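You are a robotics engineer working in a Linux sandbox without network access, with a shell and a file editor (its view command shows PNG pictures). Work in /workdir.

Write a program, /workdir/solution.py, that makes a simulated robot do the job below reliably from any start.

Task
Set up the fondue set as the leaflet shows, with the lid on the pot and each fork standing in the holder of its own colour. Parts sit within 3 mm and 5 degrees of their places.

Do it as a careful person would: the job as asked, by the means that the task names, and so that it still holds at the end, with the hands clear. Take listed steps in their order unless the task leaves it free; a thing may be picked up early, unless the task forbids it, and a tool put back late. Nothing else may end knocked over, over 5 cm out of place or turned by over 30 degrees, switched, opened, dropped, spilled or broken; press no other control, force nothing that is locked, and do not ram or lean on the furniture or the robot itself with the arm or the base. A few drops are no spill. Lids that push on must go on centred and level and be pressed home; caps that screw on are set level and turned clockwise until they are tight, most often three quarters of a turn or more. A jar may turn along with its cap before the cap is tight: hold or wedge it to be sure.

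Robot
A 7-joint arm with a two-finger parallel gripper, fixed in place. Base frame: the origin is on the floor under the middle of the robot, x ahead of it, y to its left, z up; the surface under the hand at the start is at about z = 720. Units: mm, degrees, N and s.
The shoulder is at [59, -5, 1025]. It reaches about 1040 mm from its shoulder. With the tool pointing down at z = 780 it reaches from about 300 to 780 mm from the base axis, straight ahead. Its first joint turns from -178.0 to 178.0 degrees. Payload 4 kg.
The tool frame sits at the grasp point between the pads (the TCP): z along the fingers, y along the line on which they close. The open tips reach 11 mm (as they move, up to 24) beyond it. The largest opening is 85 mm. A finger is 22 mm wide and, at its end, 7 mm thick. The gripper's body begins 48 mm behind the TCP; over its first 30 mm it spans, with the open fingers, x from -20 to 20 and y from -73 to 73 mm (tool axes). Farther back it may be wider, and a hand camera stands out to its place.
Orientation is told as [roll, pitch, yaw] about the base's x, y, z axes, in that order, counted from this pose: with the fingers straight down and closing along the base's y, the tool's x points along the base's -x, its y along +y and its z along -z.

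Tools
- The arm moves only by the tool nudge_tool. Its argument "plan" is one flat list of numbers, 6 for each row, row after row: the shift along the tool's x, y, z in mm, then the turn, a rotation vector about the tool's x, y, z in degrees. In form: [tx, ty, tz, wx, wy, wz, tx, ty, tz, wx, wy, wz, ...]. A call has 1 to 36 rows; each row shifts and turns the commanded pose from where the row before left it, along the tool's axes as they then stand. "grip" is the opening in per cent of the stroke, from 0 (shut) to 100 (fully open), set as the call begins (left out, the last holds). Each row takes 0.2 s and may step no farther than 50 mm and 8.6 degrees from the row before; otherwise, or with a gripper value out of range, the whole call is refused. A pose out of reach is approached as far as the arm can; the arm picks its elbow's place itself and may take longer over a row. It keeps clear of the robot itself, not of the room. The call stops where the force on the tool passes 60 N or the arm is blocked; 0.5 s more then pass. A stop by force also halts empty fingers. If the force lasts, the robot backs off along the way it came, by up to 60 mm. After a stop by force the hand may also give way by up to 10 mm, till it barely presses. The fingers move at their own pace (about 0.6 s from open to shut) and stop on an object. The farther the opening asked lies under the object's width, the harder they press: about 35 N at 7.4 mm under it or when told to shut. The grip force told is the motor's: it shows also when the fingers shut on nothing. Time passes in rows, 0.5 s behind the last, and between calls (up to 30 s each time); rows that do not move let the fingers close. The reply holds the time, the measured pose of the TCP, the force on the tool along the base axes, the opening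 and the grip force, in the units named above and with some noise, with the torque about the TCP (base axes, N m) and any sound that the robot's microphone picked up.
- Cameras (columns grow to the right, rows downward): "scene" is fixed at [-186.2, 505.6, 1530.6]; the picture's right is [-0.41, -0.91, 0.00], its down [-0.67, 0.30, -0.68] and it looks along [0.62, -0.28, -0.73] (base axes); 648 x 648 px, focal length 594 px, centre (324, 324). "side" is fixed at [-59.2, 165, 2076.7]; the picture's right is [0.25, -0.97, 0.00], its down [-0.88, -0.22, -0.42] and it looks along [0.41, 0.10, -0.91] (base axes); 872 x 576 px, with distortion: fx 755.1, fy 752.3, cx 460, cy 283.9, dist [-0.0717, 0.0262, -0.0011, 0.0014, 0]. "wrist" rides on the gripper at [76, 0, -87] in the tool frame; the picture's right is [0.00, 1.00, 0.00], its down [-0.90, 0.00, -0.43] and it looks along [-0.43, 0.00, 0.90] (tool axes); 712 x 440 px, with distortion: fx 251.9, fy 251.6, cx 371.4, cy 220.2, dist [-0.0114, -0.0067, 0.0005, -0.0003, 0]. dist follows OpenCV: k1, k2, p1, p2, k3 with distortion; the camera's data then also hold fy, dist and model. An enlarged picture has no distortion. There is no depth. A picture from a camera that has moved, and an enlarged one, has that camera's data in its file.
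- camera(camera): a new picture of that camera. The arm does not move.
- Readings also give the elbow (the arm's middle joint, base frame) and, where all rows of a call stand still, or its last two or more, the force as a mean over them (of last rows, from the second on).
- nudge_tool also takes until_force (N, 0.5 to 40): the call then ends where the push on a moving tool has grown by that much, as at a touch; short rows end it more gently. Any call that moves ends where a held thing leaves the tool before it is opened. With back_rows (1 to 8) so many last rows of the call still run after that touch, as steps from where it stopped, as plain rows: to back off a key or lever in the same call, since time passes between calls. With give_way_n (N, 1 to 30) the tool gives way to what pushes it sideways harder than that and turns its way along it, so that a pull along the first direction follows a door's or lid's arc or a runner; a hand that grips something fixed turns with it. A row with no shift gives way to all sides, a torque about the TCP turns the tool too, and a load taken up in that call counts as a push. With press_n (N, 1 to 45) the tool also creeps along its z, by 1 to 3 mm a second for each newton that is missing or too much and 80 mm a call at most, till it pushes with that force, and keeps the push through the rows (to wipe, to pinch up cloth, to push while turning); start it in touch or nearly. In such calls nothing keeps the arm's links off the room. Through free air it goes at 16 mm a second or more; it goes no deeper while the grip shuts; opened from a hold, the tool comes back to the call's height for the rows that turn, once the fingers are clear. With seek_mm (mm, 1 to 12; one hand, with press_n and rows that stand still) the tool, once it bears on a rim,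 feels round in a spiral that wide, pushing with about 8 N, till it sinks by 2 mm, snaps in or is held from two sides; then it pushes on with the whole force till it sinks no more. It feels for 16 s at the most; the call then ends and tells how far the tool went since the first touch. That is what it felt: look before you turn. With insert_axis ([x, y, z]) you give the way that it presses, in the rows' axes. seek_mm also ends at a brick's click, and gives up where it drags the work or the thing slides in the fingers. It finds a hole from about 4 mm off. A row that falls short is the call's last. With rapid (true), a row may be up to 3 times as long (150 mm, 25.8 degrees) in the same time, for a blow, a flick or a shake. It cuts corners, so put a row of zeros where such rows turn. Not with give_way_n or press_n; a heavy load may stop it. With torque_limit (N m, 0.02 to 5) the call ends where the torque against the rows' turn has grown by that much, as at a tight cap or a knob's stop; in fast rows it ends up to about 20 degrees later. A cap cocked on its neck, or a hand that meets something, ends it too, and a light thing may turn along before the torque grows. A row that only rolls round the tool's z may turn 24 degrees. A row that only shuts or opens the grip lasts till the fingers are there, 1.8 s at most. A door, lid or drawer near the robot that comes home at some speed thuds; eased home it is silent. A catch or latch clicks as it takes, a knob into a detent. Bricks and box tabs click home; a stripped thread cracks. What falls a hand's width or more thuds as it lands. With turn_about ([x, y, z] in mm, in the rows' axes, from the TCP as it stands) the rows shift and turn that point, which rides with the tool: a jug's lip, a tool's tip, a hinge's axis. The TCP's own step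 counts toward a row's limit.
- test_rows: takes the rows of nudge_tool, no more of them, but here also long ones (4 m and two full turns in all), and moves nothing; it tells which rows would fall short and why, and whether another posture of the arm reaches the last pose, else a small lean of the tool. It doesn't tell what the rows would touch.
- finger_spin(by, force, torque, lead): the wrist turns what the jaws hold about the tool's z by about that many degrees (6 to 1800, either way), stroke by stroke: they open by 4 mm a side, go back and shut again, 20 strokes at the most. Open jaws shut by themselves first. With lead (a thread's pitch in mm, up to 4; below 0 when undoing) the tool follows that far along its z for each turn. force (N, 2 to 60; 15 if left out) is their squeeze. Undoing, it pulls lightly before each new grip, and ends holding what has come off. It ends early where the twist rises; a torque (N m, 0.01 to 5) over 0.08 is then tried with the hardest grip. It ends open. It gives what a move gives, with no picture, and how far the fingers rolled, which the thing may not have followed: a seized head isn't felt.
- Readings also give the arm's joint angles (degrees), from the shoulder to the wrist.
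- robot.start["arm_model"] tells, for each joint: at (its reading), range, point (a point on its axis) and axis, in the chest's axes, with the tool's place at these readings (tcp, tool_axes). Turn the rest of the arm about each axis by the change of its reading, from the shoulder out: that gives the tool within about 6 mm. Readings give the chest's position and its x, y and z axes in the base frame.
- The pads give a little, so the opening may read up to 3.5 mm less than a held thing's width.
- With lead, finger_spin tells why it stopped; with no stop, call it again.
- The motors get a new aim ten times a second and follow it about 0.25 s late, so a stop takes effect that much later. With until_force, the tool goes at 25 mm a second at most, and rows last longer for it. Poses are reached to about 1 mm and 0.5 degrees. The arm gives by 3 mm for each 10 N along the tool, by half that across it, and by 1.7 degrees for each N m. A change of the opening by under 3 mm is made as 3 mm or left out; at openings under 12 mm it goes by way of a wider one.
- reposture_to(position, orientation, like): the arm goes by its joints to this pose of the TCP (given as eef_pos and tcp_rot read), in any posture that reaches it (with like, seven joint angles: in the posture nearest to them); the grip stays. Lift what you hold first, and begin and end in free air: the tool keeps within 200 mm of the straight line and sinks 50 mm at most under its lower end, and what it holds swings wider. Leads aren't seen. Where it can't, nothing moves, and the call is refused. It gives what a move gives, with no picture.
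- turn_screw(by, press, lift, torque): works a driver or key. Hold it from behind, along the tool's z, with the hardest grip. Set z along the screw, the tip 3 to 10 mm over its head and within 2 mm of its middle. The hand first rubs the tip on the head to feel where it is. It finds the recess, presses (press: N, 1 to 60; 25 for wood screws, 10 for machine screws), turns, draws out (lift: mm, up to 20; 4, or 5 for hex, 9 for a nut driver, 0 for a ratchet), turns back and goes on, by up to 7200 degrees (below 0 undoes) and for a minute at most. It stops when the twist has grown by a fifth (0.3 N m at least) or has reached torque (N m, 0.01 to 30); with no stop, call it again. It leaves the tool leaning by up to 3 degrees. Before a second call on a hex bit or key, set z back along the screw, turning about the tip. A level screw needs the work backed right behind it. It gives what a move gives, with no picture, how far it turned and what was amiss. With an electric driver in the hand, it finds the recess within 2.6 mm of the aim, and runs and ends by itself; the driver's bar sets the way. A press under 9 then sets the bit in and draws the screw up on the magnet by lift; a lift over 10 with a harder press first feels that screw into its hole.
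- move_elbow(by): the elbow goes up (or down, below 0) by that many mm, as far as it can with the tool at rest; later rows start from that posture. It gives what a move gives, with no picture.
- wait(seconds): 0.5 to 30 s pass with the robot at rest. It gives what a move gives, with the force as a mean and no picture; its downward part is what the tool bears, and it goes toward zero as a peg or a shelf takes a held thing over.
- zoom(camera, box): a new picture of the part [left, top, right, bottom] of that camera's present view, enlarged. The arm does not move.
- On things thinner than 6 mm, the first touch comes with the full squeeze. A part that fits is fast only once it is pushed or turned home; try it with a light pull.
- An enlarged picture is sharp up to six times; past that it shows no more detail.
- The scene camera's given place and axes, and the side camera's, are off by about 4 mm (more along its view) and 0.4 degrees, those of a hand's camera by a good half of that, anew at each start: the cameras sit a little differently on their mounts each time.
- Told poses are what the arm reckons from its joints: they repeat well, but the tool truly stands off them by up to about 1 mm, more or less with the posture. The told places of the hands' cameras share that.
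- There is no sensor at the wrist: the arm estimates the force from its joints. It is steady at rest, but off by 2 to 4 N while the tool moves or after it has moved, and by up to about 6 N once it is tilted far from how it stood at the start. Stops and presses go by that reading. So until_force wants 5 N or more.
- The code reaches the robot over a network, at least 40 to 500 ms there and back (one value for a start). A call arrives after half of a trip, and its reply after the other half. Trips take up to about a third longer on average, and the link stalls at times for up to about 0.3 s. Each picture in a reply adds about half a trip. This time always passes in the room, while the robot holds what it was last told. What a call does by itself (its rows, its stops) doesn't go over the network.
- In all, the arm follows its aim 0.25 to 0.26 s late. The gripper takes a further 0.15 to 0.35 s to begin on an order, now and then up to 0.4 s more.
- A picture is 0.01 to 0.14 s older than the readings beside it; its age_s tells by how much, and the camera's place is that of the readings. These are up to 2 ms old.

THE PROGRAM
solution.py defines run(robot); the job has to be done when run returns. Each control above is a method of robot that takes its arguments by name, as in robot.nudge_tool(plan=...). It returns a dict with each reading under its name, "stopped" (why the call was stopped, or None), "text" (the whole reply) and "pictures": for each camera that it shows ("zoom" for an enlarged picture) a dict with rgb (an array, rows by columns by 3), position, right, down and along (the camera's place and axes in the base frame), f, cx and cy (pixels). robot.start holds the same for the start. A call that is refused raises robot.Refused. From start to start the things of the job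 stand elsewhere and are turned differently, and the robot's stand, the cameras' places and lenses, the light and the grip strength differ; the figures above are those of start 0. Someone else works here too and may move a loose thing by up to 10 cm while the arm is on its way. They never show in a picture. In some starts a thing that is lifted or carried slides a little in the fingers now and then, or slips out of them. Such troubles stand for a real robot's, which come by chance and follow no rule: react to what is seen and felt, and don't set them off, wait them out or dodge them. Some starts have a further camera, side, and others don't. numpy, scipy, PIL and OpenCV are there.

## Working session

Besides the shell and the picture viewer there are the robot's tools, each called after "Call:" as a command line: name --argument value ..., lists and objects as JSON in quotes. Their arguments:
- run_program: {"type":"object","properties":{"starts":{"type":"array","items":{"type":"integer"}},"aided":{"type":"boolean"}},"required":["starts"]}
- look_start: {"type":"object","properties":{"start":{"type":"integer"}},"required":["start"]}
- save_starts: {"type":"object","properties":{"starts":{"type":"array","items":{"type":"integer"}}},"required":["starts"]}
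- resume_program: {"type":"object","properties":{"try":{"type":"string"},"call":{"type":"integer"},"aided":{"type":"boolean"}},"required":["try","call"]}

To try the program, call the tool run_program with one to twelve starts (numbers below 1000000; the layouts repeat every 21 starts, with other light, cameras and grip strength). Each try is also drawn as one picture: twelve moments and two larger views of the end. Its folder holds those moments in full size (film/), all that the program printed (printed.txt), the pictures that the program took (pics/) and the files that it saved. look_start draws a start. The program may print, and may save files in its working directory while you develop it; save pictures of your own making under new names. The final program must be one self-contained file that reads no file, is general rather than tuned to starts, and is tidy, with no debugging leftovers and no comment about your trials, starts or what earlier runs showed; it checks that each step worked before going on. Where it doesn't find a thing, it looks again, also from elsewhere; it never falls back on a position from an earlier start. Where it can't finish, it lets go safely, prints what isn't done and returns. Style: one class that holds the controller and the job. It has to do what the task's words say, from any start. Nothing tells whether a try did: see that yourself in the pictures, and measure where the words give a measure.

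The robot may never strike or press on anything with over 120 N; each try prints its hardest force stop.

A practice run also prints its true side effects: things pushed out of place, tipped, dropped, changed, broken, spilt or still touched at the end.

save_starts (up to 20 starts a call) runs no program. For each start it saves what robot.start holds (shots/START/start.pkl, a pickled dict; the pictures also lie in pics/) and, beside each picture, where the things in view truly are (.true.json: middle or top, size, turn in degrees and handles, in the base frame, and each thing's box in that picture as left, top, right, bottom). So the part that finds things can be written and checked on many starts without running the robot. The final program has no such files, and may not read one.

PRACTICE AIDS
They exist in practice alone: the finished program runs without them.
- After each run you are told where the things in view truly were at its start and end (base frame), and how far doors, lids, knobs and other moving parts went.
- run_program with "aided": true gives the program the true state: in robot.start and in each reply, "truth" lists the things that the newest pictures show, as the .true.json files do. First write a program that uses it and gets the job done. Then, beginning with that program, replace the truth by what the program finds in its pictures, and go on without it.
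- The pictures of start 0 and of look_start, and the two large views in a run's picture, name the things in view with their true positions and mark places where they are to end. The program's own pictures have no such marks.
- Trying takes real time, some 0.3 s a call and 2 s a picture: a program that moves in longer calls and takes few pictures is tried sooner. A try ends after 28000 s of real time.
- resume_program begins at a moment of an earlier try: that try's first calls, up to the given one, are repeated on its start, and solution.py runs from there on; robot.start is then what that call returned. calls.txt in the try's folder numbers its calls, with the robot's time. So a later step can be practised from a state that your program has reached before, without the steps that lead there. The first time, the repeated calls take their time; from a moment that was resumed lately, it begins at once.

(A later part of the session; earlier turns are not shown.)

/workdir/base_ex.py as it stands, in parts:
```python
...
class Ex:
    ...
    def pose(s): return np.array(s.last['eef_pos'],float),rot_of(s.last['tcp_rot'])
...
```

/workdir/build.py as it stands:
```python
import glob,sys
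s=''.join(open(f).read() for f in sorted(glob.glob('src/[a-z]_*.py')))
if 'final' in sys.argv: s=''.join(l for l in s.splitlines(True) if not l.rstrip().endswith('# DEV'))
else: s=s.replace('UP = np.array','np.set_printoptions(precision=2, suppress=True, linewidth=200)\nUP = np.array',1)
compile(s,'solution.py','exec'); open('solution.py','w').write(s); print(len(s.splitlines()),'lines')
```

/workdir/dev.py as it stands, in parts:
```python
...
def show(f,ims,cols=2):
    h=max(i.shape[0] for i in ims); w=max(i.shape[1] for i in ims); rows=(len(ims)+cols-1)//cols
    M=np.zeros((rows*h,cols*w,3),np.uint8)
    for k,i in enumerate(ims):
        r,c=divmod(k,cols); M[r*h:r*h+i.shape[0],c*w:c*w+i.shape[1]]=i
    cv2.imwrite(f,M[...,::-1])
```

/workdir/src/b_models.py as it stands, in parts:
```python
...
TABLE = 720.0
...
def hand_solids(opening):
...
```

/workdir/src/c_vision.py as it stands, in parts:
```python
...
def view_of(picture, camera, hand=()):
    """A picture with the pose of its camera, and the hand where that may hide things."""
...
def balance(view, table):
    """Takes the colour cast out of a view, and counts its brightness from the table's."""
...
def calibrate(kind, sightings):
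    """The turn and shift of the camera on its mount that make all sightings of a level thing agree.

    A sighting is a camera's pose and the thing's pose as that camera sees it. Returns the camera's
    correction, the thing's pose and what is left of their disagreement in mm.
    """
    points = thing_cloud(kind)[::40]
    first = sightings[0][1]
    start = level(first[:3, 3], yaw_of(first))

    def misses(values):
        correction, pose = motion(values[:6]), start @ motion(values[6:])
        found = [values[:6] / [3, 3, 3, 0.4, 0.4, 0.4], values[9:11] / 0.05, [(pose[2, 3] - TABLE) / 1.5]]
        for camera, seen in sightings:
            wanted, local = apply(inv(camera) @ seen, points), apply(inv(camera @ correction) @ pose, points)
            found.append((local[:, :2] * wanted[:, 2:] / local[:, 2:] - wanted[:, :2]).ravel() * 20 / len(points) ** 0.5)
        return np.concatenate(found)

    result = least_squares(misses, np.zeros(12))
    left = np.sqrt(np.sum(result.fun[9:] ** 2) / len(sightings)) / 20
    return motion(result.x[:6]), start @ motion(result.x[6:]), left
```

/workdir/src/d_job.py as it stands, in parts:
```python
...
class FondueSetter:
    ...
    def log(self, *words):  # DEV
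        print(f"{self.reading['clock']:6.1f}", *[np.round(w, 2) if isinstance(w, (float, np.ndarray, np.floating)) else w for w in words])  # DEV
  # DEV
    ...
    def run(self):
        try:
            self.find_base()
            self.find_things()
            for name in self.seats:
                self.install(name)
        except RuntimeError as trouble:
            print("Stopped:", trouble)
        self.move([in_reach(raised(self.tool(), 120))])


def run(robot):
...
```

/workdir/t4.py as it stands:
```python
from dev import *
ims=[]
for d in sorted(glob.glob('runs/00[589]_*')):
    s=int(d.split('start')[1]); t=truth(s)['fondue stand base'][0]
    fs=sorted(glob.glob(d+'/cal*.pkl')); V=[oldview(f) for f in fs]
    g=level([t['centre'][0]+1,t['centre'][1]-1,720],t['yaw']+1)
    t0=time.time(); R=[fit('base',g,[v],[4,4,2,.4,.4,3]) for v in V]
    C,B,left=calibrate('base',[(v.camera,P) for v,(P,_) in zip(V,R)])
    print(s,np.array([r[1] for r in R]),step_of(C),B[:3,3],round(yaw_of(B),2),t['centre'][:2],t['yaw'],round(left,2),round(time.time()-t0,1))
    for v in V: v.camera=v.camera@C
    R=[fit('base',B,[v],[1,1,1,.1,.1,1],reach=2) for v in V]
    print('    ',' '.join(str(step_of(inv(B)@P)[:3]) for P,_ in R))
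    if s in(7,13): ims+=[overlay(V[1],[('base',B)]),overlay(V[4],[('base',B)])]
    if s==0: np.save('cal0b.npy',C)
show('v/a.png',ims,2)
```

View /workdir/runs/011_start0/film.png

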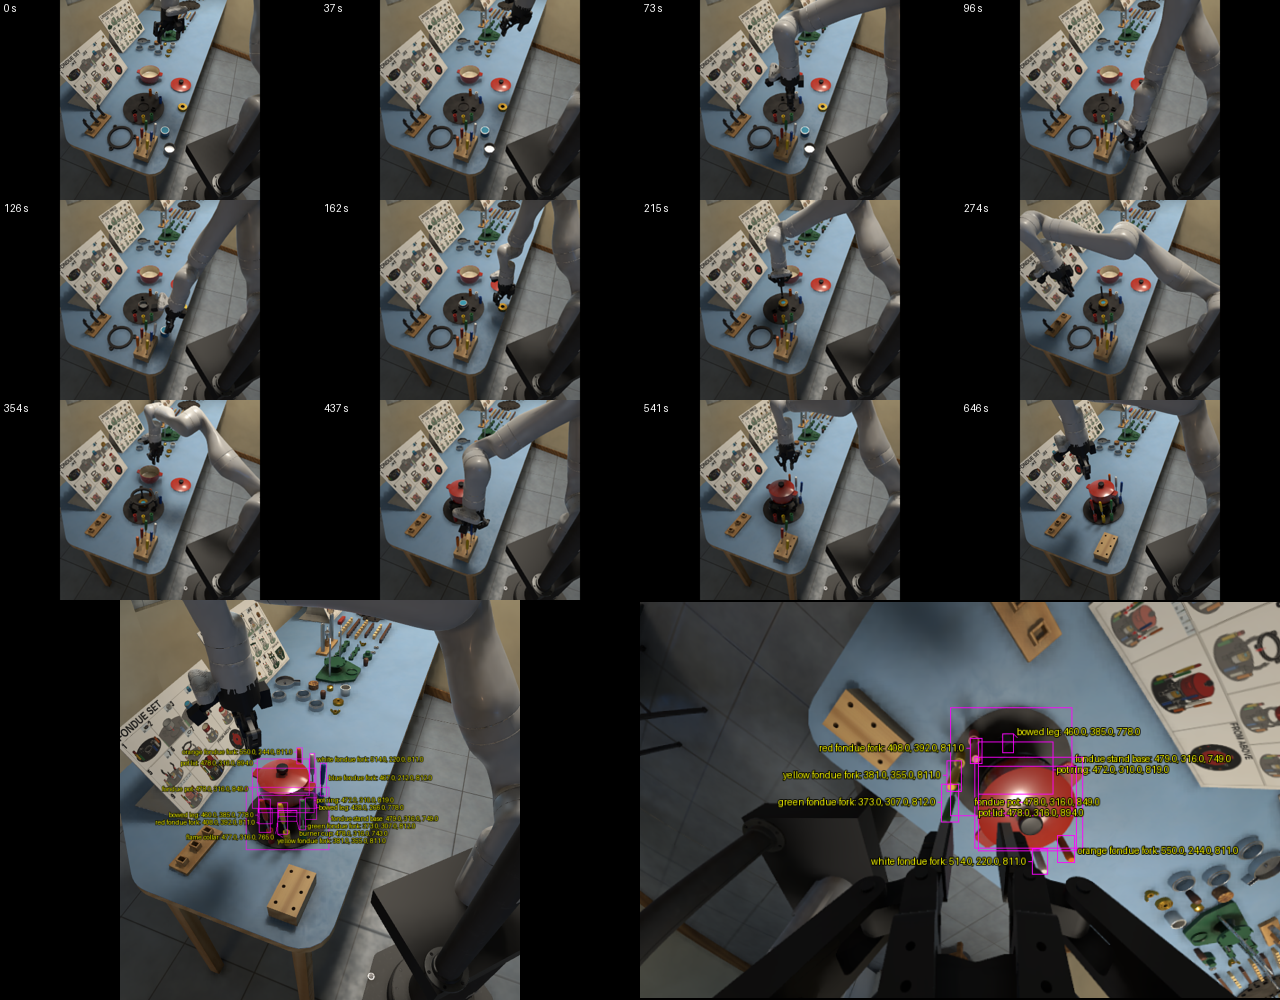

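```bash
cd /workdir && head -128 runs/011_start0/printed.txt | cut -c1-170 | sed 's/  */ /g'
```

```text
 11.8 base [479.4 314.86 721.15] -45.19 0.72
 32.0 calibrated 5 [-0.66 -1.54 2.28 -0.08 -0.02 -0.33] [478.97 316.42 718.6 ] 0.13
 32.0 tints ['blue', 'white', 'orange', 'green', 'yellow', 'red'] [0.77 0.82 0.87 0.98 0.93 0.96] [0.01 0. 0.02 0. 0. 0. ]
 44.0 spot pot [(0.58, [707.0, 186.0]), (0.13, [668.0, 199.0]), (0.09, [524.0, 65.0])]
 44.0 spot lid [(0.62, [564.0, 29.0]), (0.16, [760.0, 483.0])]
 44.0 spot ring [(0.63, [346.0, 492.0]), (0.11, [97.0, 266.0])]
 44.0 spot block [(0.53, [230.0, 396.0]), (0.24, [261.0, 366.0]), (0.22, [201.0, 425.0])]
 44.0 spot rack [(0.56, [467.0, 578.0]), (0.23, [424.0, 629.0]), (0.21, [488.0, 554.0])]
 44.0 spot tin [(0.54, [273.0, 279.0]), (0.21, [182.0, 304.0])]
 44.0 spot collar [(0.51, [387.0, 114.0])]
 44.0 spot cup [(0.55, [180.0, 298.0])]
 61.9 legs [0.63 0.57 0.57 0.09 0.09 0.14]
 72.5 forks [0.61 0.72 0.57 0.67 0.65 0.59]
 72.5 tints ['green', 'white', 'red', 'blue', 'orange', 'yellow'] [0.63 0.81 0.67 0.69 0.73 0.72] [0.07 0. 0.19 0.03 0.12 0.06]
 72.5 grasp cup rating 15.74 1.81 twist 37.41 lean 12.07
 82.8 fit cup [-0.48 0.14 1.02 -0.02 -0.03 -0. ] support 0.66
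 82.8 TRUE-mine [-0.5 -0.1 0.6] tilt 0/0.2
 94.3 gripped 53.9 [-0.17 -0.95 0.18 -0.03 -0.04 -0.05] [0.9, -0.6, 0.4]
 95.8 hold [ 0.87 -0.81 -0.31 -0.01 -0.06 -0.26] foot [ 0.84 -0.79 -0.31] support 0.67 53.9
 95.8 TRUE-mine [ 0.3 -0.5 -0.2] tilt 0/0.2
 104.2 hold [-0.28 0. 0.82 0.1 0.15 0.02] foot [-0.2 -0.05 0.82] support 0.72 53.9
 104.2 TRUE-mine [-0.6 0.2 1. ] tilt 0/0.1
 104.2 fit base [ 0.7 0.13 -0.18 -0.01 0.04 -0.01] support 0.66
 111.6 lowered [-1.1 -0.27 0.68 -0.11 0.16 -0.15] [-0.9, -1.5, 6.7] [0.11, 0.07, -0.04] 7.7
 114.8 fit cup [ 0.1 -0.1 0.63 -0.04 -0.35 0. ] support 0.74
 114.8 placed cup [ -1.06 0.18 1.32 -0.2 -0.15 -30.15] TRUE-mine [0. 0.1 0.2] tilt 0/0.2
 114.8 grasp tin rating 18.86 -1.78 twist 7.45 lean 12.12
 124.2 fit tin [-0.33 0.24 0.35 0.01 0.08 0. ] support 0.81
 124.2 TRUE-mine [-0.6 -1.1 0.4] tilt 0/0.1
 135.7 gripped 44.4 [-0.31 -0.03 -0.03 0.05 -0.09 -0.2 ] [1.3, -0.2, 0.6]
 137.1 hold [ 0.33 0.08 0.3 0. -0.25 0.03] foot [0.11 0.08 0.27] support 0.76 44.4
 137.1 TRUE-mine [-0.6 -1.2 0.7] tilt 0/0.2
 142.0 hold [-0.01 -0.04 0.1 -0.07 0. -0.03] foot [-0.01 0.03 0.1 ] support 0.81 44.4
 142.0 TRUE-mine [-0.5 -0.8 -0.2] tilt 0/0.2
 142.0 fit base [-0.33 0.32 0.65 0.02 -0. -0.06] support 0.67
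 150.7 lowered [-0.2 0.32 -0.8 0.13 -0.06 -0.32] [-1.7, -1.7, 6.7] [0.05, 0.15, -0.08] 55.8
 154.1 fit tin [-0.23 -0.93 0.32 -0.12 0.09 0. ] support 0.77
 154.1 placed tin [ 0.32 -0.67 -0.48 -0.01 0.03 59.68] TRUE-mine [-0.7 -0.7 0.3] tilt 0/0.0
 154.1 grasp collar rating 24.94 9.62 twist -3.97 lean 0.09
 162.2 fit collar [-0.11 -0.18 0.61 -0. 0.06 0.57] support 0.68
 162.2 TRUE-mine [-0.8 -0.3 0.8] tilt 0/0.1
 173.7 gripped 53.2 [-0.06 0.07 -0.41 0.03 0.21 -0.26] [-0.3, -1.7, -1.3]
 175.2 hold [ 0.77 0.15 -1.58 -0.08 1.16 -0.15] foot [ 1.24 0.18 -1.58] support 0.73 53.2
 175.2 TRUE-mine [-2. -0.9 -0.1] tilt 0/1.1
 179.3 hold [-0.16 -0. 0.19 0.09 -0.11 0.04] foot [-0.2 -0.04 0.19] support 0.76 53.2
 179.3 TRUE-mine [-1.1 -1.2 0.2] tilt 1/0.4
 179.3 fit base [-0.36 -0.68 -0.88 0.03 0.01 0.04] support 0.7
 187.1 lowered [ 0.82 -0.09 1.27 -0.02 -0.44 0.09] [-1.3, -1.9, 6.4] [0.34, -0.02, 0.0] 13.7
 190.5 fit collar [-0.26 0.25 -0.11 0.17 -0.52 -0.07] support 0.77
 190.5 placed collar [-0.16 0.56 1.15 0.88 -0.64 90.02] TRUE-mine [-1.1 -0.8 -0.8] tilt 0/1.0
 190.5 grasp first leg rating 1.81 21.16 twist 169.96 lean 5.96
 200.2 fit first leg [-0.52 0.64 -0.89 0.3 -0.3 -0.07] support 0.75
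 200.2 TRUE-mine [0.4 0.4 2. ] tilt 4/3.8
 209.4 gripped 10.1 [ 0.21 -0.01 0.14 0.22 0.05 -0.19] [-0.4, -0.4, -0.2]
 210.9 hold [-1.73 0.12 1.4 0.39 1.26 0.67] foot [ 0.02 -0.12 0.81] support 0.66 10.1
 210.9 TRUE-mine [-0.2 -0.4 2.5] tilt 4/5.0
 215.3 hold [-0.49 -0.06 0.47 -0.01 0.27 -0. ] foot [-0.11 -0.04 0.35] support 0.7 10.1
 215.3 TRUE-mine [-1.8 0.4 3.5] tilt 1/0.4
 215.3 fit base [ 0.23 -0.15 0.45 0.01 -0.04 0.08] support 0.77
 222.4 lowered [ 0.6 0.35 -1.59 0.01 -0.13 -0.31] [3.3, -1.5, 1.1] [0.16, 0.0, -0.09] 113.1
 225.8 fit first leg [ 1.26 -0.06 -0.17 0. 2.28 0.55] support 0.8
 225.8 placed first leg [ 1.86 0.29 -1.75 0.01 2.16 0.23] TRUE-mine [-1.9 0.8 3.3] tilt 2/2.2
 225.8 grasp second leg rating 3.18 21.31 twist 164.01 lean 5.77
 232.6 fit second leg [ 0.08 -0.77 -0.51 -0.37 0.06 1.8 ] support 0.74
 232.6 TRUE-mine [0.5 0.4 2.1] tilt 4/4.3
 242.7 gripped 10.1 [ 0.12 -0.25 -0.26 0.21 0.01 0.16] [0.3, -1.2, -1.1]
 244.2 hold [-1.91 -0.1 1.99 0.19 1.43 0.38] foot [ 0.11 -0.19 1.3 ] support 0.7 10.1
 244.2 TRUE-mine [-0.8 -1.4 2.8] tilt 4/5.6
 255.4 hold [ 0. -0.05 0.01 0.3 0.01 1.09] foot [0.01 0.02 0.01] support 0.65 10.1
 255.4 TRUE-mine [-0. -1. 3.3] tilt 1/0.1
 255.4 fit base [ 0.01 0.41 0.1 0.02 0.04 -0.08] support 0.73
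 263.4 lowered [ 0.88 0.27 -1.76 0.09 0.04 -0.09] [-2.5, 0.4, 2.6] [0.17, 0.32, -0.09] -88.0
 267.0 fit second leg [ 1.28 0.35 -2.15 -0.15 3.22 -0.15] support 0.74
 267.0 placed second leg [ 2.16 0.62 -3.91 -0.06 3.26 -0.24] TRUE-mine [ 1.1 -3.2 5.5] tilt 2/3.3
 267.0 grasp third leg rating 16.59 19.91 twist 162.12 lean 15.75
 279.9 fit third leg [ 0.74 -0.09 -0.48 0.17 1.4 -0.11] support 0.73
 279.9 TRUE-mine [-1.4 -1.2 3.5] tilt 5/5.6
 286.8 gripped 10.1 [-0. -0.26 0.37 -0.16 0.05 -0.35] [-0.4, -1.3, -0.5]
 288.3 hold [ 0.32 -0.16 -0.9 -0.21 0.1 0.06] foot [ 0.44 0.16 -0.97] support 0.67 10.1
 288.3 TRUE-mine [-1. -1.2 2.2] tilt 5/5.7
 296.3 hold [-0.48 0.1 0.61 0.25 0.33 -0.07] foot [-0.06 -0.27 0.38] support 0.65 10.1
 296.3 TRUE-mine [1.3 1.1 3.2] tilt 1/0.3
 296.3 fit base [-0.47 -0.74 -0.38 -0.02 0. 0.03] support 0.73
 304.5 lowered [ 0.7 0.08 -1.07 -0.26 0.07 -0.16] [-1.1, -1.4, 4.2] [0.27, -0.16, 0.17] 17.2
 307.9 fit third leg [ 1.14 -0.27 -0.66 0.1 2.75 0.68] support 0.79
 307.9 placed third leg [ 1.84 -0.2 -1.74 -0.15 2.82 0.51] TRUE-mine [1.6 2. 3.7] tilt 2/2.8
 307.9 grasp ring rating 24.84 24.88 twist 11.54 lean 0.19
 319.0 fit ring [-0.48 -0.37 0.36 0.1 -0.1 0.09] support 0.7
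 319.0 TRUE-mine [-12.8 -9.1 1.6] tilt 0/0.1
 327.9 gripped 14.0 [ 0.23 0.17 -0.55 -0.06 -0.08 0.13] [1.1, -1.5, -0.5]
 329.4 hold [-0.26 0.21 -0.35 0.62 -0.19 -0.71] foot [ 0.36 -0.08 0.27] support 0.71 14.0
 329.4 TRUE-mine [-12.6 -9. 1.8] tilt 1/1.0
 333.7 hold [-0.07 0.15 0.07 0.28 0.08 -0.04] foot [0.01 0.02 0.36] support 0.68 14.0
 333.7 TRUE-mine [-14.6 -4.5 1. ] tilt 1/0.5
 333.7 fit base [ 0.25 0.67 0.41 -0.02 0.04 -0.03] support 0.74
 340.5 lowered [ 0.19 0.2 0.11 -0.47 0. -0.28] [0.5, -1.4, 1.0] [0.27, 0.17, 0.01] 18.3
 344.3 fit ring [-0.24 0.23 -0.24 0.81 0.05 0.37] support 0.73
 344.3 placed ring [ -0.36 -0.25 -0.13 0.15 0.38 120.09] TRUE-mine [-15. -4.2 1.2] tilt 0/0.3
 344.3 grasp pot rating 24.8 24.85 twist 12.5 lean 0.29
 353.9 fit pot [ 0.28 -0.46 -0.14 -0.2 -0.29 0.46] support 0.67
 353.9 TRUE-mine [-1.3 -0.9 1.2] tilt 0/0.1
 361.2 gripped 4.5 [-0.11 -0.25 -0.34 0.37 0.04 0.05] [-0.7, -0.1, -0.7]
 362.6 hold [-1. 0.12 -0.05 -1.92 -0.35 0.43] foot [-0.87 2.02 2.05] support 0.68 4.5
 362.6 TRUE-mine [ 0.1 -0.6 0.6] tilt 3/2.8
 367.5 hold [-0.13 0.02 0.02 -0.01 -0.01 0.07] foot [-0.07 0.03 0.03] support 0.68 4.5
 367.5 TRUE-mine [-0. 0.5 0.9] tilt 0/0.3
 367.5 fit base [-0.1 -0.41 0.13 -0.03 0. 0.06] support 0.78
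 374.9 lowered [ 0.2 0.19 -0.38 0.06 0.1 0.13] [0.2, -1.4, 1.5] [0.03, 0.12, -0.03] 2.1
 378.9 fit pot [-0.42 -0.02 0.05 -0.11 -0.03 0.06] support 0.66
 378.9 placed pot [-0.22 0.17 -0.33 -0.06 0.07 0.2 ] TRUE-mine [ 0.1 -0.3 1.4] tilt 0/0.1
 378.9 grasp lid rating 24.8 24.93 twist -3.28 lean 0.65
 386.3 fit lid [-1.07 -0.55 0.3 -0.2 -0.36 0.01] support 0.75
 386.3 TRUE-mine [ 0.1 -0.1 1.3] tilt 0/0.3
 397.5 gripped 29.7 [ 0.35 -0.64 0.4 0.16 0.12 0.05] [0.1, 0.6, -1.0]
 399.0 hold [ 0.16 -0.52 -0.29 -0.15 -0.02 0.01] foot [ 0.14 -0.41 -0.29] support 0.74 29.7
 399.0 TRUE-mine [-0.1 -0.1 1.6] tilt 0/0.3
 405.4 hold [ 0.14 -0.05 -0.18 -0.04 -0.1 0. ] foot [ 0.06 -0.02 -0.18] support 0.7 29.7
 405.4 TRUE-mine [0.1 0.4 1. ] tilt 0/0.4
 405.4 fit base [ 0.12 0.25 -0.53 -0.02 0.04 -0.19] support 0.82
 412.9 lowered [ 0.52 0.34 0.55 0.05 -0.26 0.11] [-0.5, -2.3, 2.6] [0.43, 0.18, -0.08] 3.9
 416.3 fit lid [-0.44 0.05 0.17 0.02 0.15 0. ] support 0.73
 416.3 placed lid [-0.35 0.18 0.72 0.14 -0.04 75.11] TRUE-mine [-0.1 -0.7 0.9] tilt 0/0.1
 416.3 grasp blue fork rating 8.66 23.03 twist 66.49 lean 4.44
 423.0 fit blue fork [ 0.46 -0.2 -0.24 -0.09 -0.06 -0. ] support 0.8
 423.0 TRUE-mine [-0. -0.5 1.5] tilt 4/4.5
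 434.6 gripped 12.9 [-0.12 -0.88 0.51 -0.17 -0.27 0.07] [0.6, -0.1, -0.6]
 436.9 hold [-3.7 -0.59 3.54 -0.15 2.06 0.03] foot [ 1.75 -0.19 3.41] support 0.7 12.9
 436.9 TRUE-mine [-0.7 0.1 4.9] tilt 5/5.1
```

```bash
cd /workdir && ls runs/011_start0/*.jpg | xargs -n1 basename | tr '\n' ' ' | cut -c1-2000; cat >> dev.py <<'E'
def load(f):
    d=pickle.load(open(f,'rb')); p=dict(d['picture']); p['rgb']=cv2.imdecode(p['rgb'],1)
    v=view_of(p,d['camera'],[(hand_solids(round(d['width'])),d['tool'])]); v.tool=d['tool']; v.d=d; v.width=d['width']
    return balance(v,d['table'])
def pics(run,*pats):
    return [f for p in pats for f in sorted(glob.glob(f'runs/{run}*/d{p}.pkl'))]
def sheet(files,cols=3,crop=None,sc=1.,out='v/a.png',raw=False):
    ims=[]
    for f in files:
        im=(255*(load(f).rgb/255.)**0.7).astype(np.uint8) if raw else cv2.imread(f[:-4]+'.jpg')[...,::-1].copy()
        if crop: im=im[:,crop[0]:crop[1]]
        im=cv2.resize(im,None,fx=sc,fy=sc,interpolation=cv2.INTER_AREA if sc<1 else cv2.INTER_CUBIC)
        cv2.putText(im,f.split('/')[-1][:-4],(4,14),0,.45,(255,255,0),1); ims.append(im)
    show(out,ims,cols)
E
python3 -c "
from dev import *
sheet(pics('011','*first_leg')+pics('011','*blue_fork'),4,(176,536))"
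```

```text
d001_base.jpg d002_survey.jpg d003_survey.jpg d004_survey.jpg d005_legs.jpg d006_legs.jpg d007_forks.jpg d008_forks.jpg d009_forks.jpg d010_cup.jpg d011_held_cup.jpg d012_held_cup.jpg d013_base.jpg d014_cup.jpg d015_tin.jpg d016_held_tin.jpg d017_held_tin.jpg d018_base.jpg d019_tin.jpg d020_collar.jpg d021_held_collar.jpg d022_held_collar.jpg d023_base.jpg d024_collar.jpg d025_first_leg.jpg d026_held_first_leg.jpg d027_held_first_leg.jpg d028_base.jpg d029_first_leg.jpg d030_second_leg.jpg d031_held_second_leg.jpg d032_held_second_leg.jpg d033_base.jpg d034_second_leg.jpg d035_third_leg.jpg d036_held_third_leg.jpg d037_held_third_leg.jpg d038_base.jpg d039_third_leg.jpg d040_ring.jpg d041_held_ring.jpg d042_held_ring.jpg d043_base.jpg d044_ring.jpg d045_pot.jpg d046_held_pot.jpg d047_held_pot.jpg d048_base.jpg d049_pot.jpg d050_lid.jpg d051_held_lid.jpg d052_held_lid.jpg d053_base.jpg d054_lid.jpg d055_blue_fork.jpg d056_held_blue_fork.jpg d057_held_blue_fork.jpg d058_base.jpg d059_blue_fork.jpg d060_white_fork.jpg d061_held_white_fork.jpg d062_held_white_fork.jpg d063_base.jpg d064_white_fork.jpg d065_orange_fork.jpg d066_held_orange_fork.jpg d067_held_orange_fork.jpg d068_base.jpg d069_orange_fork.jpg d070_green_fork.jpg d071_held_green_fork.jpg d072_held_green_fork.jpg d073_base.jpg d074_green_fork.jpg d075_yellow_fork.jpg d076_held_yellow_fork.jpg d077_held_yellow_fork.jpg d078_base.jpg d079_yellow_fork.jpg d080_red_fork.jpg d081_held_red_fork.jpg d082_held_red_fork.jpg d083_base.jpg d084_red_fork.jpg 
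```

View /workdir/v/a.png

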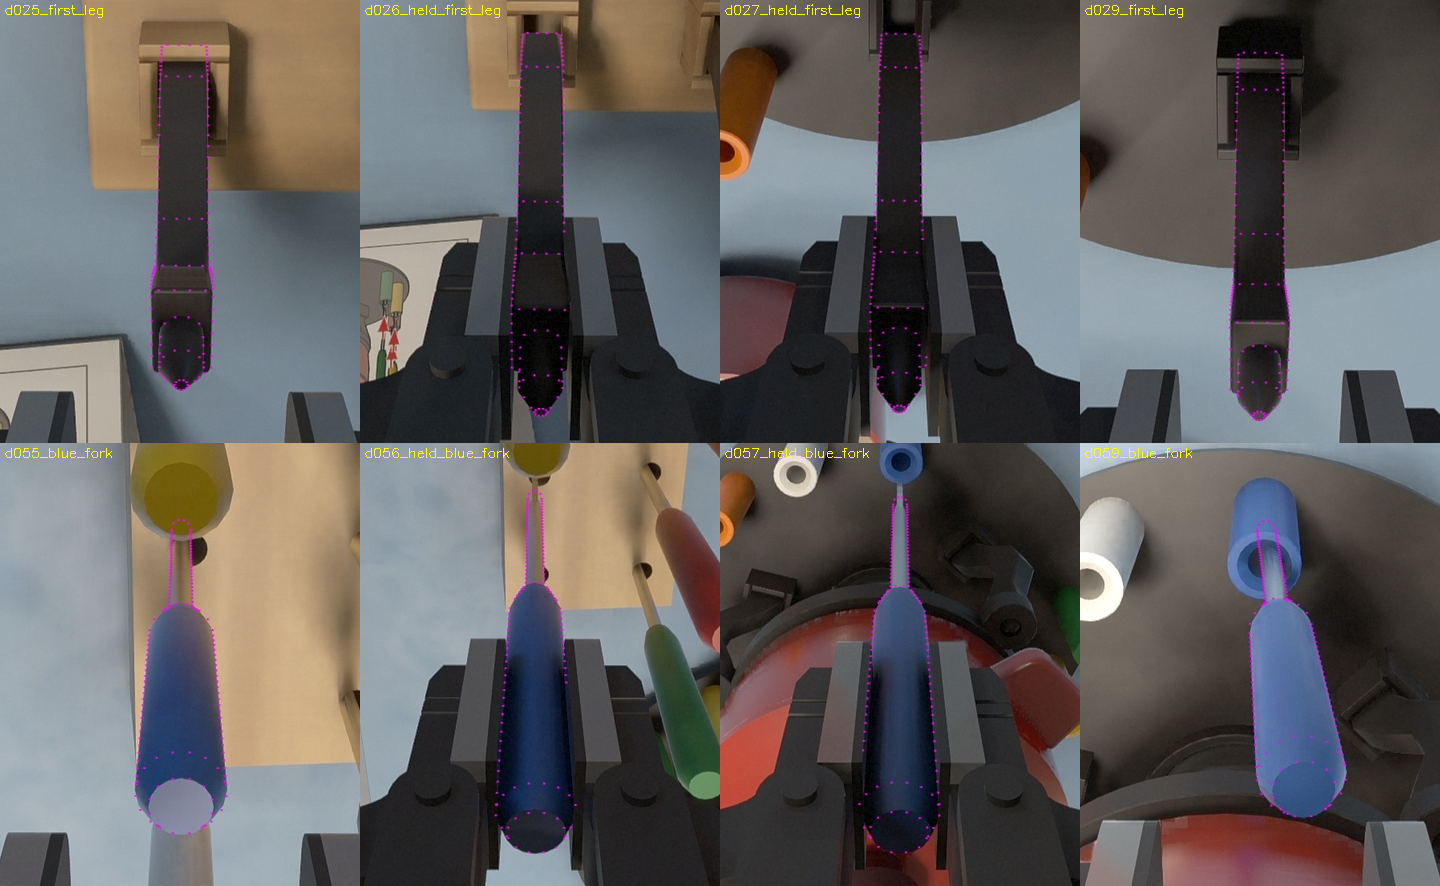

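```bash
cd /workdir && python3 - <<'E'
s=open('src/d_job.py').read()
s=s.replace('''else w for w in words])  # DEV''','''else w for w in words], file=open("log.txt", "a"))  # DEV''')
s=s.replace('''            print("Stopped:", trouble)
''','''            print("Stopped:", trouble)
            self.log("STOPPED", trouble, self.reading["text"][-400:])  # DEV
            self.robot.wait(seconds=2)  # DEV
''')
s=s.replace('''[(pose[2, 3] - TABLE) / 1.5]''','''[(pose[2, 3] - TABLE) / 0.5]''')
open('src/d_job.py','w').write(s)
s=open('src/c_vision.py').read()
s=s.replace('''[(pose[2, 3] - TABLE) / 1.5]''','''[(pose[2, 3] - TABLE) / 0.4]''').replace("ravel() * 20 /","ravel() * 8 /").replace("len(sightings)) / 20","len(sightings)) / 8")
open('src/c_vision.py','w').write(s)
E
python3 t4.py | grep -v '^  '; python3 build.py
```

```text
0 [0.78 0.76 0.78 0.79 0.76 0.74 0.71 0.71] [-0.64 -0.7   1.21 -0.02 -0.04 -0.26] [478.81 316.35 720.03] -44.98 [479.0, 316.0] -45.0 0.17 1.0
19 [0.76 0.72 0.73 0.72 0.73] [-2.01 -2.31  2.68  0.14  0.08  0.18] [548.65 245.49 719.64] -44.97 [549.0, 245.0] -45.0 0.12 0.6
5 [0.77 0.71 0.72 0.7  0.7 ] [ 1.45  0.03 -1.35 -0.32  0.07 -0.07] [547.72 201.29 720.18] -44.98 [546.0, 202.0] -45.0 0.12 0.6
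10 [0.8  0.78 0.76 0.73 0.75] [-1.96 -2.26 -0.1   0.01 -0.1   0.04] [586.57 204.52 719.83] -47.43 [587.0, 205.0] -47.0 0.11 0.6
13 [0.76 0.72 0.72 0.7  0.72] [-2.93 -2.43  1.69  0.08  0.17 -0.18] [509.15 378.19 720.07] -45.99 [508.0, 378.0] -46.0 0.18 0.6
15 [0.77 0.74 0.73 0.72 0.72] [-0.94 -1.05  0.73  0.19  0.08  0.12] [451.93 270.44 719.67] -45.99 [452.0, 271.0] -46.0 0.14 0.6
7 [0.76 0.74 0.74 0.72 0.74] [-0.35  1.04  4.02  0.13  0.1   0.02] [479.15 316.21 719.98] -45.04 [479.0, 316.0] -45.0 0.1 0.6
1196 lines
```

Call:
run_program --starts '[1,2,3,4,5,6]' --aided true

```text
start 1: the program ran to its end; ended at 120 s after 54 calls; force stops 0; side effects: none; picture: runs/012_start1/film.png
truly, at the start (base frame, mm): fondue stand base middle [514.0, 351.0, 749.0], turned -45.0 degrees; burner cup middle [295.0, 300.0, 734.0], turned 89.0 degrees; fuel tin middle [331.0, 211.0, 738.0], turned -9.0 degrees; flame collar middle [473.0, 141.0, 728.0], turned -23.0 degrees; bowed leg middle [498.0, 661.0, 781.0], turned 43.0 degrees; bowed leg middle [533.0, 622.0, 781.0], turned 43.0 degrees; bowed leg middle [569.0, 584.0, 781.0], turned 43.0 degrees; pot ring middle [378.0, 519.0, 725.0], turned -23.0 degrees; fondue pot middle [696.0, 199.0, 751.0], turned -48.0 degrees; pot lid middle [601.0, 59.0, 740.0], turned -53.0 degrees; red fondue fork middle [246.0, 436.0, 808.0], turned -49.0 degrees; yellow fondue fork middle [185.0, 439.0, 808.0], turned -49.0 degrees; green fondue fork middle [275.0, 404.0, 808.0], turned -49.0 degrees; blue fondue fork middle [213.0, 407.0, 808.0], turned -49.0 degrees; white fondue fork middle [242.0, 375.0, 808.0], turned -49.0 degrees; orange fondue fork middle [218.0, 468.0, 808.0], turned -49.0 degrees
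truly, at the end (base frame, mm): fondue stand base middle [514.0, 351.0, 749.0], turned -45.0 degrees; burner cup middle [515.0, 352.0, 743.0], turned 145.0 degrees; fuel tin middle [385.0, 236.0, 738.0], turned -9.0 degrees; flame collar middle [473.0, 141.0, 728.0], turned -23.0 degrees; bowed leg middle [498.0, 661.0, 781.0], turned 43.0 degrees; bowed leg middle [533.0, 622.0, 781.0], turned 43.0 degrees; bowed leg middle [569.0, 584.0, 781.0], turned 43.0 degrees; pot ring middle [378.0, 519.0, 725.0], turned -23.0 degrees; fondue pot middle [696.0, 199.0, 751.0], turned -48.0 degrees; pot lid middle [601.0, 59.0, 740.0], turned -53.0 degrees; red fondue fork middle [246.0, 436.0, 808.0], turned -49.0 degrees; yellow fondue fork middle [185.0, 439.0, 808.0], turned -49.0 degrees; green fondue fork middle [275.0, 404.0, 808.0], turned -49.0 degrees; blue fondue fork middle [213.0, 407.0, 808.0], turned -49.0 degrees; white fondue fork middle [242.0, 375.0, 808.0], turned -49.0 degrees; orange fondue fork middle [218.0, 468.0, 808.0], turned -49.0 degrees
Stopped: the tin could not be picked up

start 2: the program ran to its end; ended at 272 s after 164 calls; force stops 0; side effects: fo leg1 is still touched; picture: runs/012_start2/film.png
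truly, at the start (base frame, mm): fondue stand base middle [534.0, 248.0, 749.0], turned -43.0 degrees; burner cup middle [357.0, 165.0, 734.0], turned -132.0 degrees; fuel tin middle [420.0, 117.0, 738.0], turned -38.0 degrees; flame collar middle [450.0, 40.0, 728.0], turned -139.0 degrees; bowed leg middle [491.0, 570.0, 781.0], turned 43.0 degrees; bowed leg middle [527.0, 532.0, 781.0], turned 43.0 degrees; bowed leg middle [563.0, 494.0, 781.0], turned 43.0 degrees; pot ring middle [397.0, 458.0, 725.0], turned -47.0 degrees; fondue pot middle [798.0, 126.0, 751.0], turned -37.0 degrees; pot lid middle [686.0, -20.0, 740.0], turned -64.0 degrees; red fondue fork middle [288.0, 337.0, 808.0], turned -43.0 degrees; yellow fondue fork middle [227.0, 334.0, 808.0], turned -43.0 degrees; green fondue fork middle [319.0, 308.0, 808.0], turned -43.0 degrees; blue fondue fork middle [258.0, 305.0, 808.0], turned -43.0 degrees; white fondue fork middle [289.0, 276.0, 808.0], turned -43.0 degrees; orange fondue fork middle [256.0, 366.0, 808.0], turned -43.0 degrees
truly, at the end (base frame, mm): fondue stand base middle [534.0, 248.0, 749.0], turned -43.0 degrees; burner cup middle [534.0, 248.0, 743.0], turned -86.0 degrees; fuel tin middle [535.0, 250.0, 751.0], turned 10.0 degrees; flame collar middle [535.0, 250.0, 765.0], turned 137.0 degrees; bowed leg middle [492.0, 570.0, 781.0], turned 44.0 degrees; bowed leg middle [515.0, 315.0, 942.0], turned 107.0 degrees; bowed leg middle [604.0, 231.0, 778.0], turned -13.0 degrees; pot ring middle [397.0, 458.0, 725.0], turned -47.0 degrees; fondue pot middle [798.0, 126.0, 751.0], turned -37.0 degrees; pot lid middle [686.0, -20.0, 740.0], turned -64.0 degrees; red fondue fork middle [288.0, 337.0, 808.0], turned -43.0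 degrees; yellow fondue fork middle [227.0, 334.0, 808.0], turned -43.0 degrees; green fondue fork middle [319.0, 308.0, 808.0], turned -43.0 degrees; blue fondue fork middle [258.0, 305.0, 808.0], turned -43.0 degrees; white fondue fork middle [289.0, 276.0, 808.0], turned -43.0 degrees; orange fondue fork middle [256.0, 366.0, 808.0], turned -43.0 degrees
Stopped: the second leg did not go home

start 3: the program ran to its end; ended at 122 s after 58 calls; force stops 0; side effects: none; picture: runs/012_start3/film.png
truly, at the start (base frame, mm): fondue stand base middle [479.0, 316.0, 749.0], turned -45.0 degrees; burner cup middle [277.0, 271.0, 734.0], turned 41.0 degrees; fuel tin middle [347.0, 201.0, 738.0], turned -62.0 degrees; flame collar middle [423.0, 109.0, 728.0], turned -172.0 degrees; bowed leg middle [475.0, 590.0, 781.0], turned 39.0 degrees; bowed leg middle [507.0, 550.0, 781.0], turned 39.0 degrees; bowed leg middle [540.0, 509.0, 781.0], turned 39.0 degrees; pot ring middle [342.0, 484.0, 725.0], turned -23.0 degrees; fondue pot middle [746.0, 219.0, 751.0], turned 172.0 degrees; pot lid middle [609.0, 45.0, 740.0], turned 94.0 degrees; red fondue fork middle [245.0, 398.0, 808.0], turned -54.0 degrees; yellow fondue fork middle [184.0, 407.0, 808.0], turned -54.0 degrees; green fondue fork middle [270.0, 364.0, 808.0], turned -54.0 degrees; blue fondue fork middle [210.0, 372.0, 808.0], turned -54.0 degrees; white fondue fork middle [235.0, 338.0, 808.0], turned -54.0 degrees; orange fondue fork middle [219.0, 433.0, 808.0], turned -54.0 degrees
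truly, at the end (base frame, mm): fondue stand base middle [479.0, 316.0, 749.0], turned -45.0 degrees; burner cup middle [479.0, 316.0, 743.0], turned 147.0 degrees; fuel tin middle [260.0, 250.0, 738.0], turned -63.0 degrees; flame collar middle [423.0, 109.0, 728.0], turned -172.0 degrees; bowed leg middle [475.0, 590.0, 781.0], turned 39.0 degrees; bowed leg middle [507.0, 550.0, 781.0], turned 39.0 degrees; bowed leg middle [540.0, 509.0, 781.0], turned 39.0 degrees; pot ring middle [342.0, 484.0, 725.0], turned -23.0 degrees; fondue pot middle [746.0, 219.0, 751.0], turned 172.0 degrees; pot lid middle [609.0, 45.0, 740.0], turned 94.0 degrees; red fondue fork middle [245.0, 398.0, 808.0], turned -54.0 degrees; yellow fondue fork middle [184.0, 407.0, 808.0], turned -54.0 degrees; green fondue fork middle [270.0, 364.0, 808.0], turned -54.0 degrees; blue fondue fork middle [210.0, 372.0, 808.0], turned -54.0 degrees; white fondue fork middle [235.0, 338.0, 808.0], turned -54.0 degrees; orange fondue fork middle [219.0, 433.0, 808.0], turned -54.0 degrees
Stopped: the tin could not be picked up

start 4: the program ran to its end; ended at 144 s after 65 calls; force stops 0; side effects: none; picture: runs/012_start4/film.png
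truly, at the start (base frame, mm): fondue stand base middle [534.0, 342.0, 749.0], turned -46.0 degrees; burner cup middle [310.0, 299.0, 734.0], turned -54.0 degrees; fuel tin middle [396.0, 210.0, 738.0], turned -13.0 degrees; flame collar middle [474.0, 166.0, 728.0], turned -42.0 degrees; bowed leg middle [501.0, 658.0, 781.0], turned 42.0 degrees; bowed leg middle [536.0, 619.0, 781.0], turned 42.0 degrees; bowed leg middle [571.0, 581.0, 781.0], turned 42.0 degrees; pot ring middle [378.0, 519.0, 725.0], turned -23.0 degrees; fondue pot middle [773.0, 173.0, 751.0], turned -143.0 degrees; pot lid middle [590.0, 56.0, 740.0], turned -14.0 degrees; red fondue fork middle [256.0, 462.0, 808.0], turned -44.0 degrees; yellow fondue fork middle [194.0, 461.0, 808.0], turned -44.0 degrees; green fondue fork middle [286.0, 432.0, 808.0], turned -44.0 degrees; blue fondue fork middle [225.0, 431.0, 808.0], turned -44.0 degrees; white fondue fork middle [256.0, 401.0, 808.0], turned -44.0 degrees; orange fondue fork middle [225.0, 492.0, 808.0], turned -44.0 degrees
truly, at the end (base frame, mm): fondue stand base middle [534.0, 342.0, 749.0], turned -46.0 degrees; burner cup middle [534.0, 343.0, 743.0], turned -55.0 degrees; fuel tin middle [394.0, 215.0, 738.0], turned -16.0 degrees; flame collar middle [474.0, 166.0, 728.0], turned -42.0 degrees; bowed leg middle [501.0, 658.0, 781.0], turned 42.0 degrees; bowed leg middle [536.0, 619.0, 781.0], turned 42.0 degrees; bowed leg middle [571.0, 581.0, 781.0], turned 42.0 degrees; pot ring middle [378.0, 519.0, 725.0], turned -23.0 degrees; fondue pot middle [773.0, 173.0, 751.0], turned -143.0 degrees; pot lid middle [590.0, 56.0, 740.0], turned -14.0 degrees; red fondue fork middle [256.0, 462.0, 808.0], turned -44.0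 degrees; yellow fondue fork middle [194.0, 461.0, 808.0], turned -44.0 degrees; green fondue fork middle [286.0, 432.0, 808.0], turned -44.0 degrees; blue fondue fork middle [225.0, 431.0, 808.0], turned -44.0 degrees; white fondue fork middle [256.0, 401.0, 808.0], turned -44.0 degrees; orange fondue fork middle [225.0, 492.0, 808.0], turned -44.0 degrees
Stopped: the tin did not go home

start 5: the program ran to its end; ended at 338 s after 184 calls; force stops 0; side effects: fo leg0 is still touched; picture: runs/012_start5/film.png
truly, at the start (base frame, mm): fondue stand base middle [546.0, 202.0, 749.0], turned -45.0 degrees; burner cup middle [366.0, 140.0, 734.0], turned -49.0 degrees; fuel tin middle [406.0, 84.0, 738.0], turned 48.0 degrees; flame collar middle [470.0, 4.0, 728.0], turned -74.0 degrees; bowed leg middle [439.0, 551.0, 781.0], turned 55.0 degrees; bowed leg middle [482.0, 522.0, 781.0], turned 55.0 degrees; bowed leg middle [525.0, 493.0, 781.0], turned 55.0 degrees; pot ring middle [375.0, 387.0, 725.0], turned -20.0 degrees; fondue pot middle [761.0, 91.0, 751.0], turned -51.0 degrees; pot lid middle [640.0, -96.0, 740.0], turned 155.0 degrees; red fondue fork middle [260.0, 291.0, 808.0], turned -26.0 degrees; yellow fondue fork middle [202.0, 271.0, 808.0], turned -26.0 degrees; green fondue fork middle [298.0, 272.0, 808.0], turned -26.0 degrees; blue fondue fork middle [240.0, 252.0, 808.0], turned -26.0 degrees; white fondue fork middle [279.0, 233.0, 808.0], turned -26.0 degrees; orange fondue fork middle [221.0, 310.0, 808.0], turned -26.0 degrees
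truly, at the end (base frame, mm): fondue stand base middle [546.0, 202.0, 749.0], turned -45.0 degrees; burner cup middle [547.0, 202.0, 743.0], turned -94.0 degrees; fuel tin middle [547.0, 202.0, 751.0], turned 124.0 degrees; flame collar middle [547.0, 202.0, 765.0], turned -45.0 degrees; bowed leg middle [500.0, 153.0, 939.0], turned -135.0 degrees; bowed leg middle [527.0, 272.0, 778.0], turned 105.0 degrees; bowed leg middle [616.0, 184.0, 778.0], turned -15.0 degrees; pot ring middle [375.0, 387.0, 725.0], turned -20.0 degrees; fondue pot middle [761.0, 91.0, 751.0], turned -51.0 degrees; pot lid middle [640.0, -96.0, 740.0], turned 155.0 degrees; red fondue fork middle [260.0, 291.0, 808.0], turned -26.0 degrees; yellow fondue fork middle [202.0, 271.0, 808.0], turned -26.0 degrees; green fondue fork middle [298.0, 272.0, 808.0], turned -26.0 degrees; blue fondue fork middle [240.0, 252.0, 808.0], turned -26.0 degrees; white fondue fork middle [279.0, 233.0, 808.0], turned -26.0 degrees; orange fondue fork middle [221.0, 310.0, 808.0], turned -26.0 degrees
Stopped: the third leg did not go home

start 6: the program ran to its end; ended at 613 s after 369 calls; force stops 0; side effects: none; picture: runs/012_start6/film.png
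truly, at the start (base frame, mm): fondue stand base middle [471.0, 225.0, 749.0], turned -42.0 degrees; burner cup middle [265.0, 183.0, 734.0], turned -67.0 degrees; fuel tin middle [346.0, 108.0, 738.0], turned -20.0 degrees; flame collar middle [419.0, 33.0, 728.0], turned -46.0 degrees; bowed leg middle [413.0, 568.0, 781.0], turned 42.0 degrees; bowed leg middle [447.0, 529.0, 781.0], turned 42.0 degrees; bowed leg middle [482.0, 490.0, 781.0], turned 42.0 degrees; pot ring middle [342.0, 413.0, 725.0], turned -23.0 degrees; fondue pot middle [703.0, 118.0, 751.0], turned 121.0 degrees; pot lid middle [573.0, -21.0, 740.0], turned -56.0 degrees; red fondue fork middle [254.0, 338.0, 808.0], turned -45.0 degrees; yellow fondue fork middle [192.0, 338.0, 808.0], turned -45.0 degrees; green fondue fork middle [284.0, 308.0, 808.0], turned -45.0 degrees; blue fondue fork middle [222.0, 307.0, 808.0], turned -45.0 degrees; white fondue fork middle [253.0, 277.0, 808.0], turned -45.0 degrees; orange fondue fork middle [223.0, 369.0, 808.0], turned -45.0 degrees
truly, at the end (base frame, mm): fondue stand base middle [471.0, 225.0, 749.0], turned -42.0 degrees; burner cup middle [471.0, 225.0, 743.0], turned -19.0 degrees; fuel tin middle [472.0, 226.0, 751.0], turned -33.0 degrees; flame collar middle [472.0, 226.0, 765.0], turned -13.0 degrees; bowed leg middle [423.0, 172.0, 778.0], turned -132.0 degrees; bowed leg middle [449.0, 292.0, 778.0], turned 108.0 degrees; bowed leg middle [541.0, 209.0, 778.0], turned -12.0 degrees; pot ring middle [466.0, 218.0, 819.0], turned -42.0 degrees; fondue pot middle [471.0, 225.0, 849.0], turned -133.0 degrees; pot lid middle [472.0, 225.0, 894.0], turned -24.0 degrees; red fondue fork middle [400.0, 295.0, 811.0], turned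 -55.0 degrees; yellow fondue fork middle [372.0, 259.0, 811.0], turned 32.0 degrees; green fondue fork middle [366.0, 211.0, 812.0], turned -177.0 degrees; blue fondue fork middle [467.0, 119.0, 812.0], turned 92.0 degrees; white fondue fork middle [514.0, 129.0, 811.0], turned -118.0 degrees; orange fondue fork middle [547.0, 156.0, 811.0], turned -132.0 degrees
```

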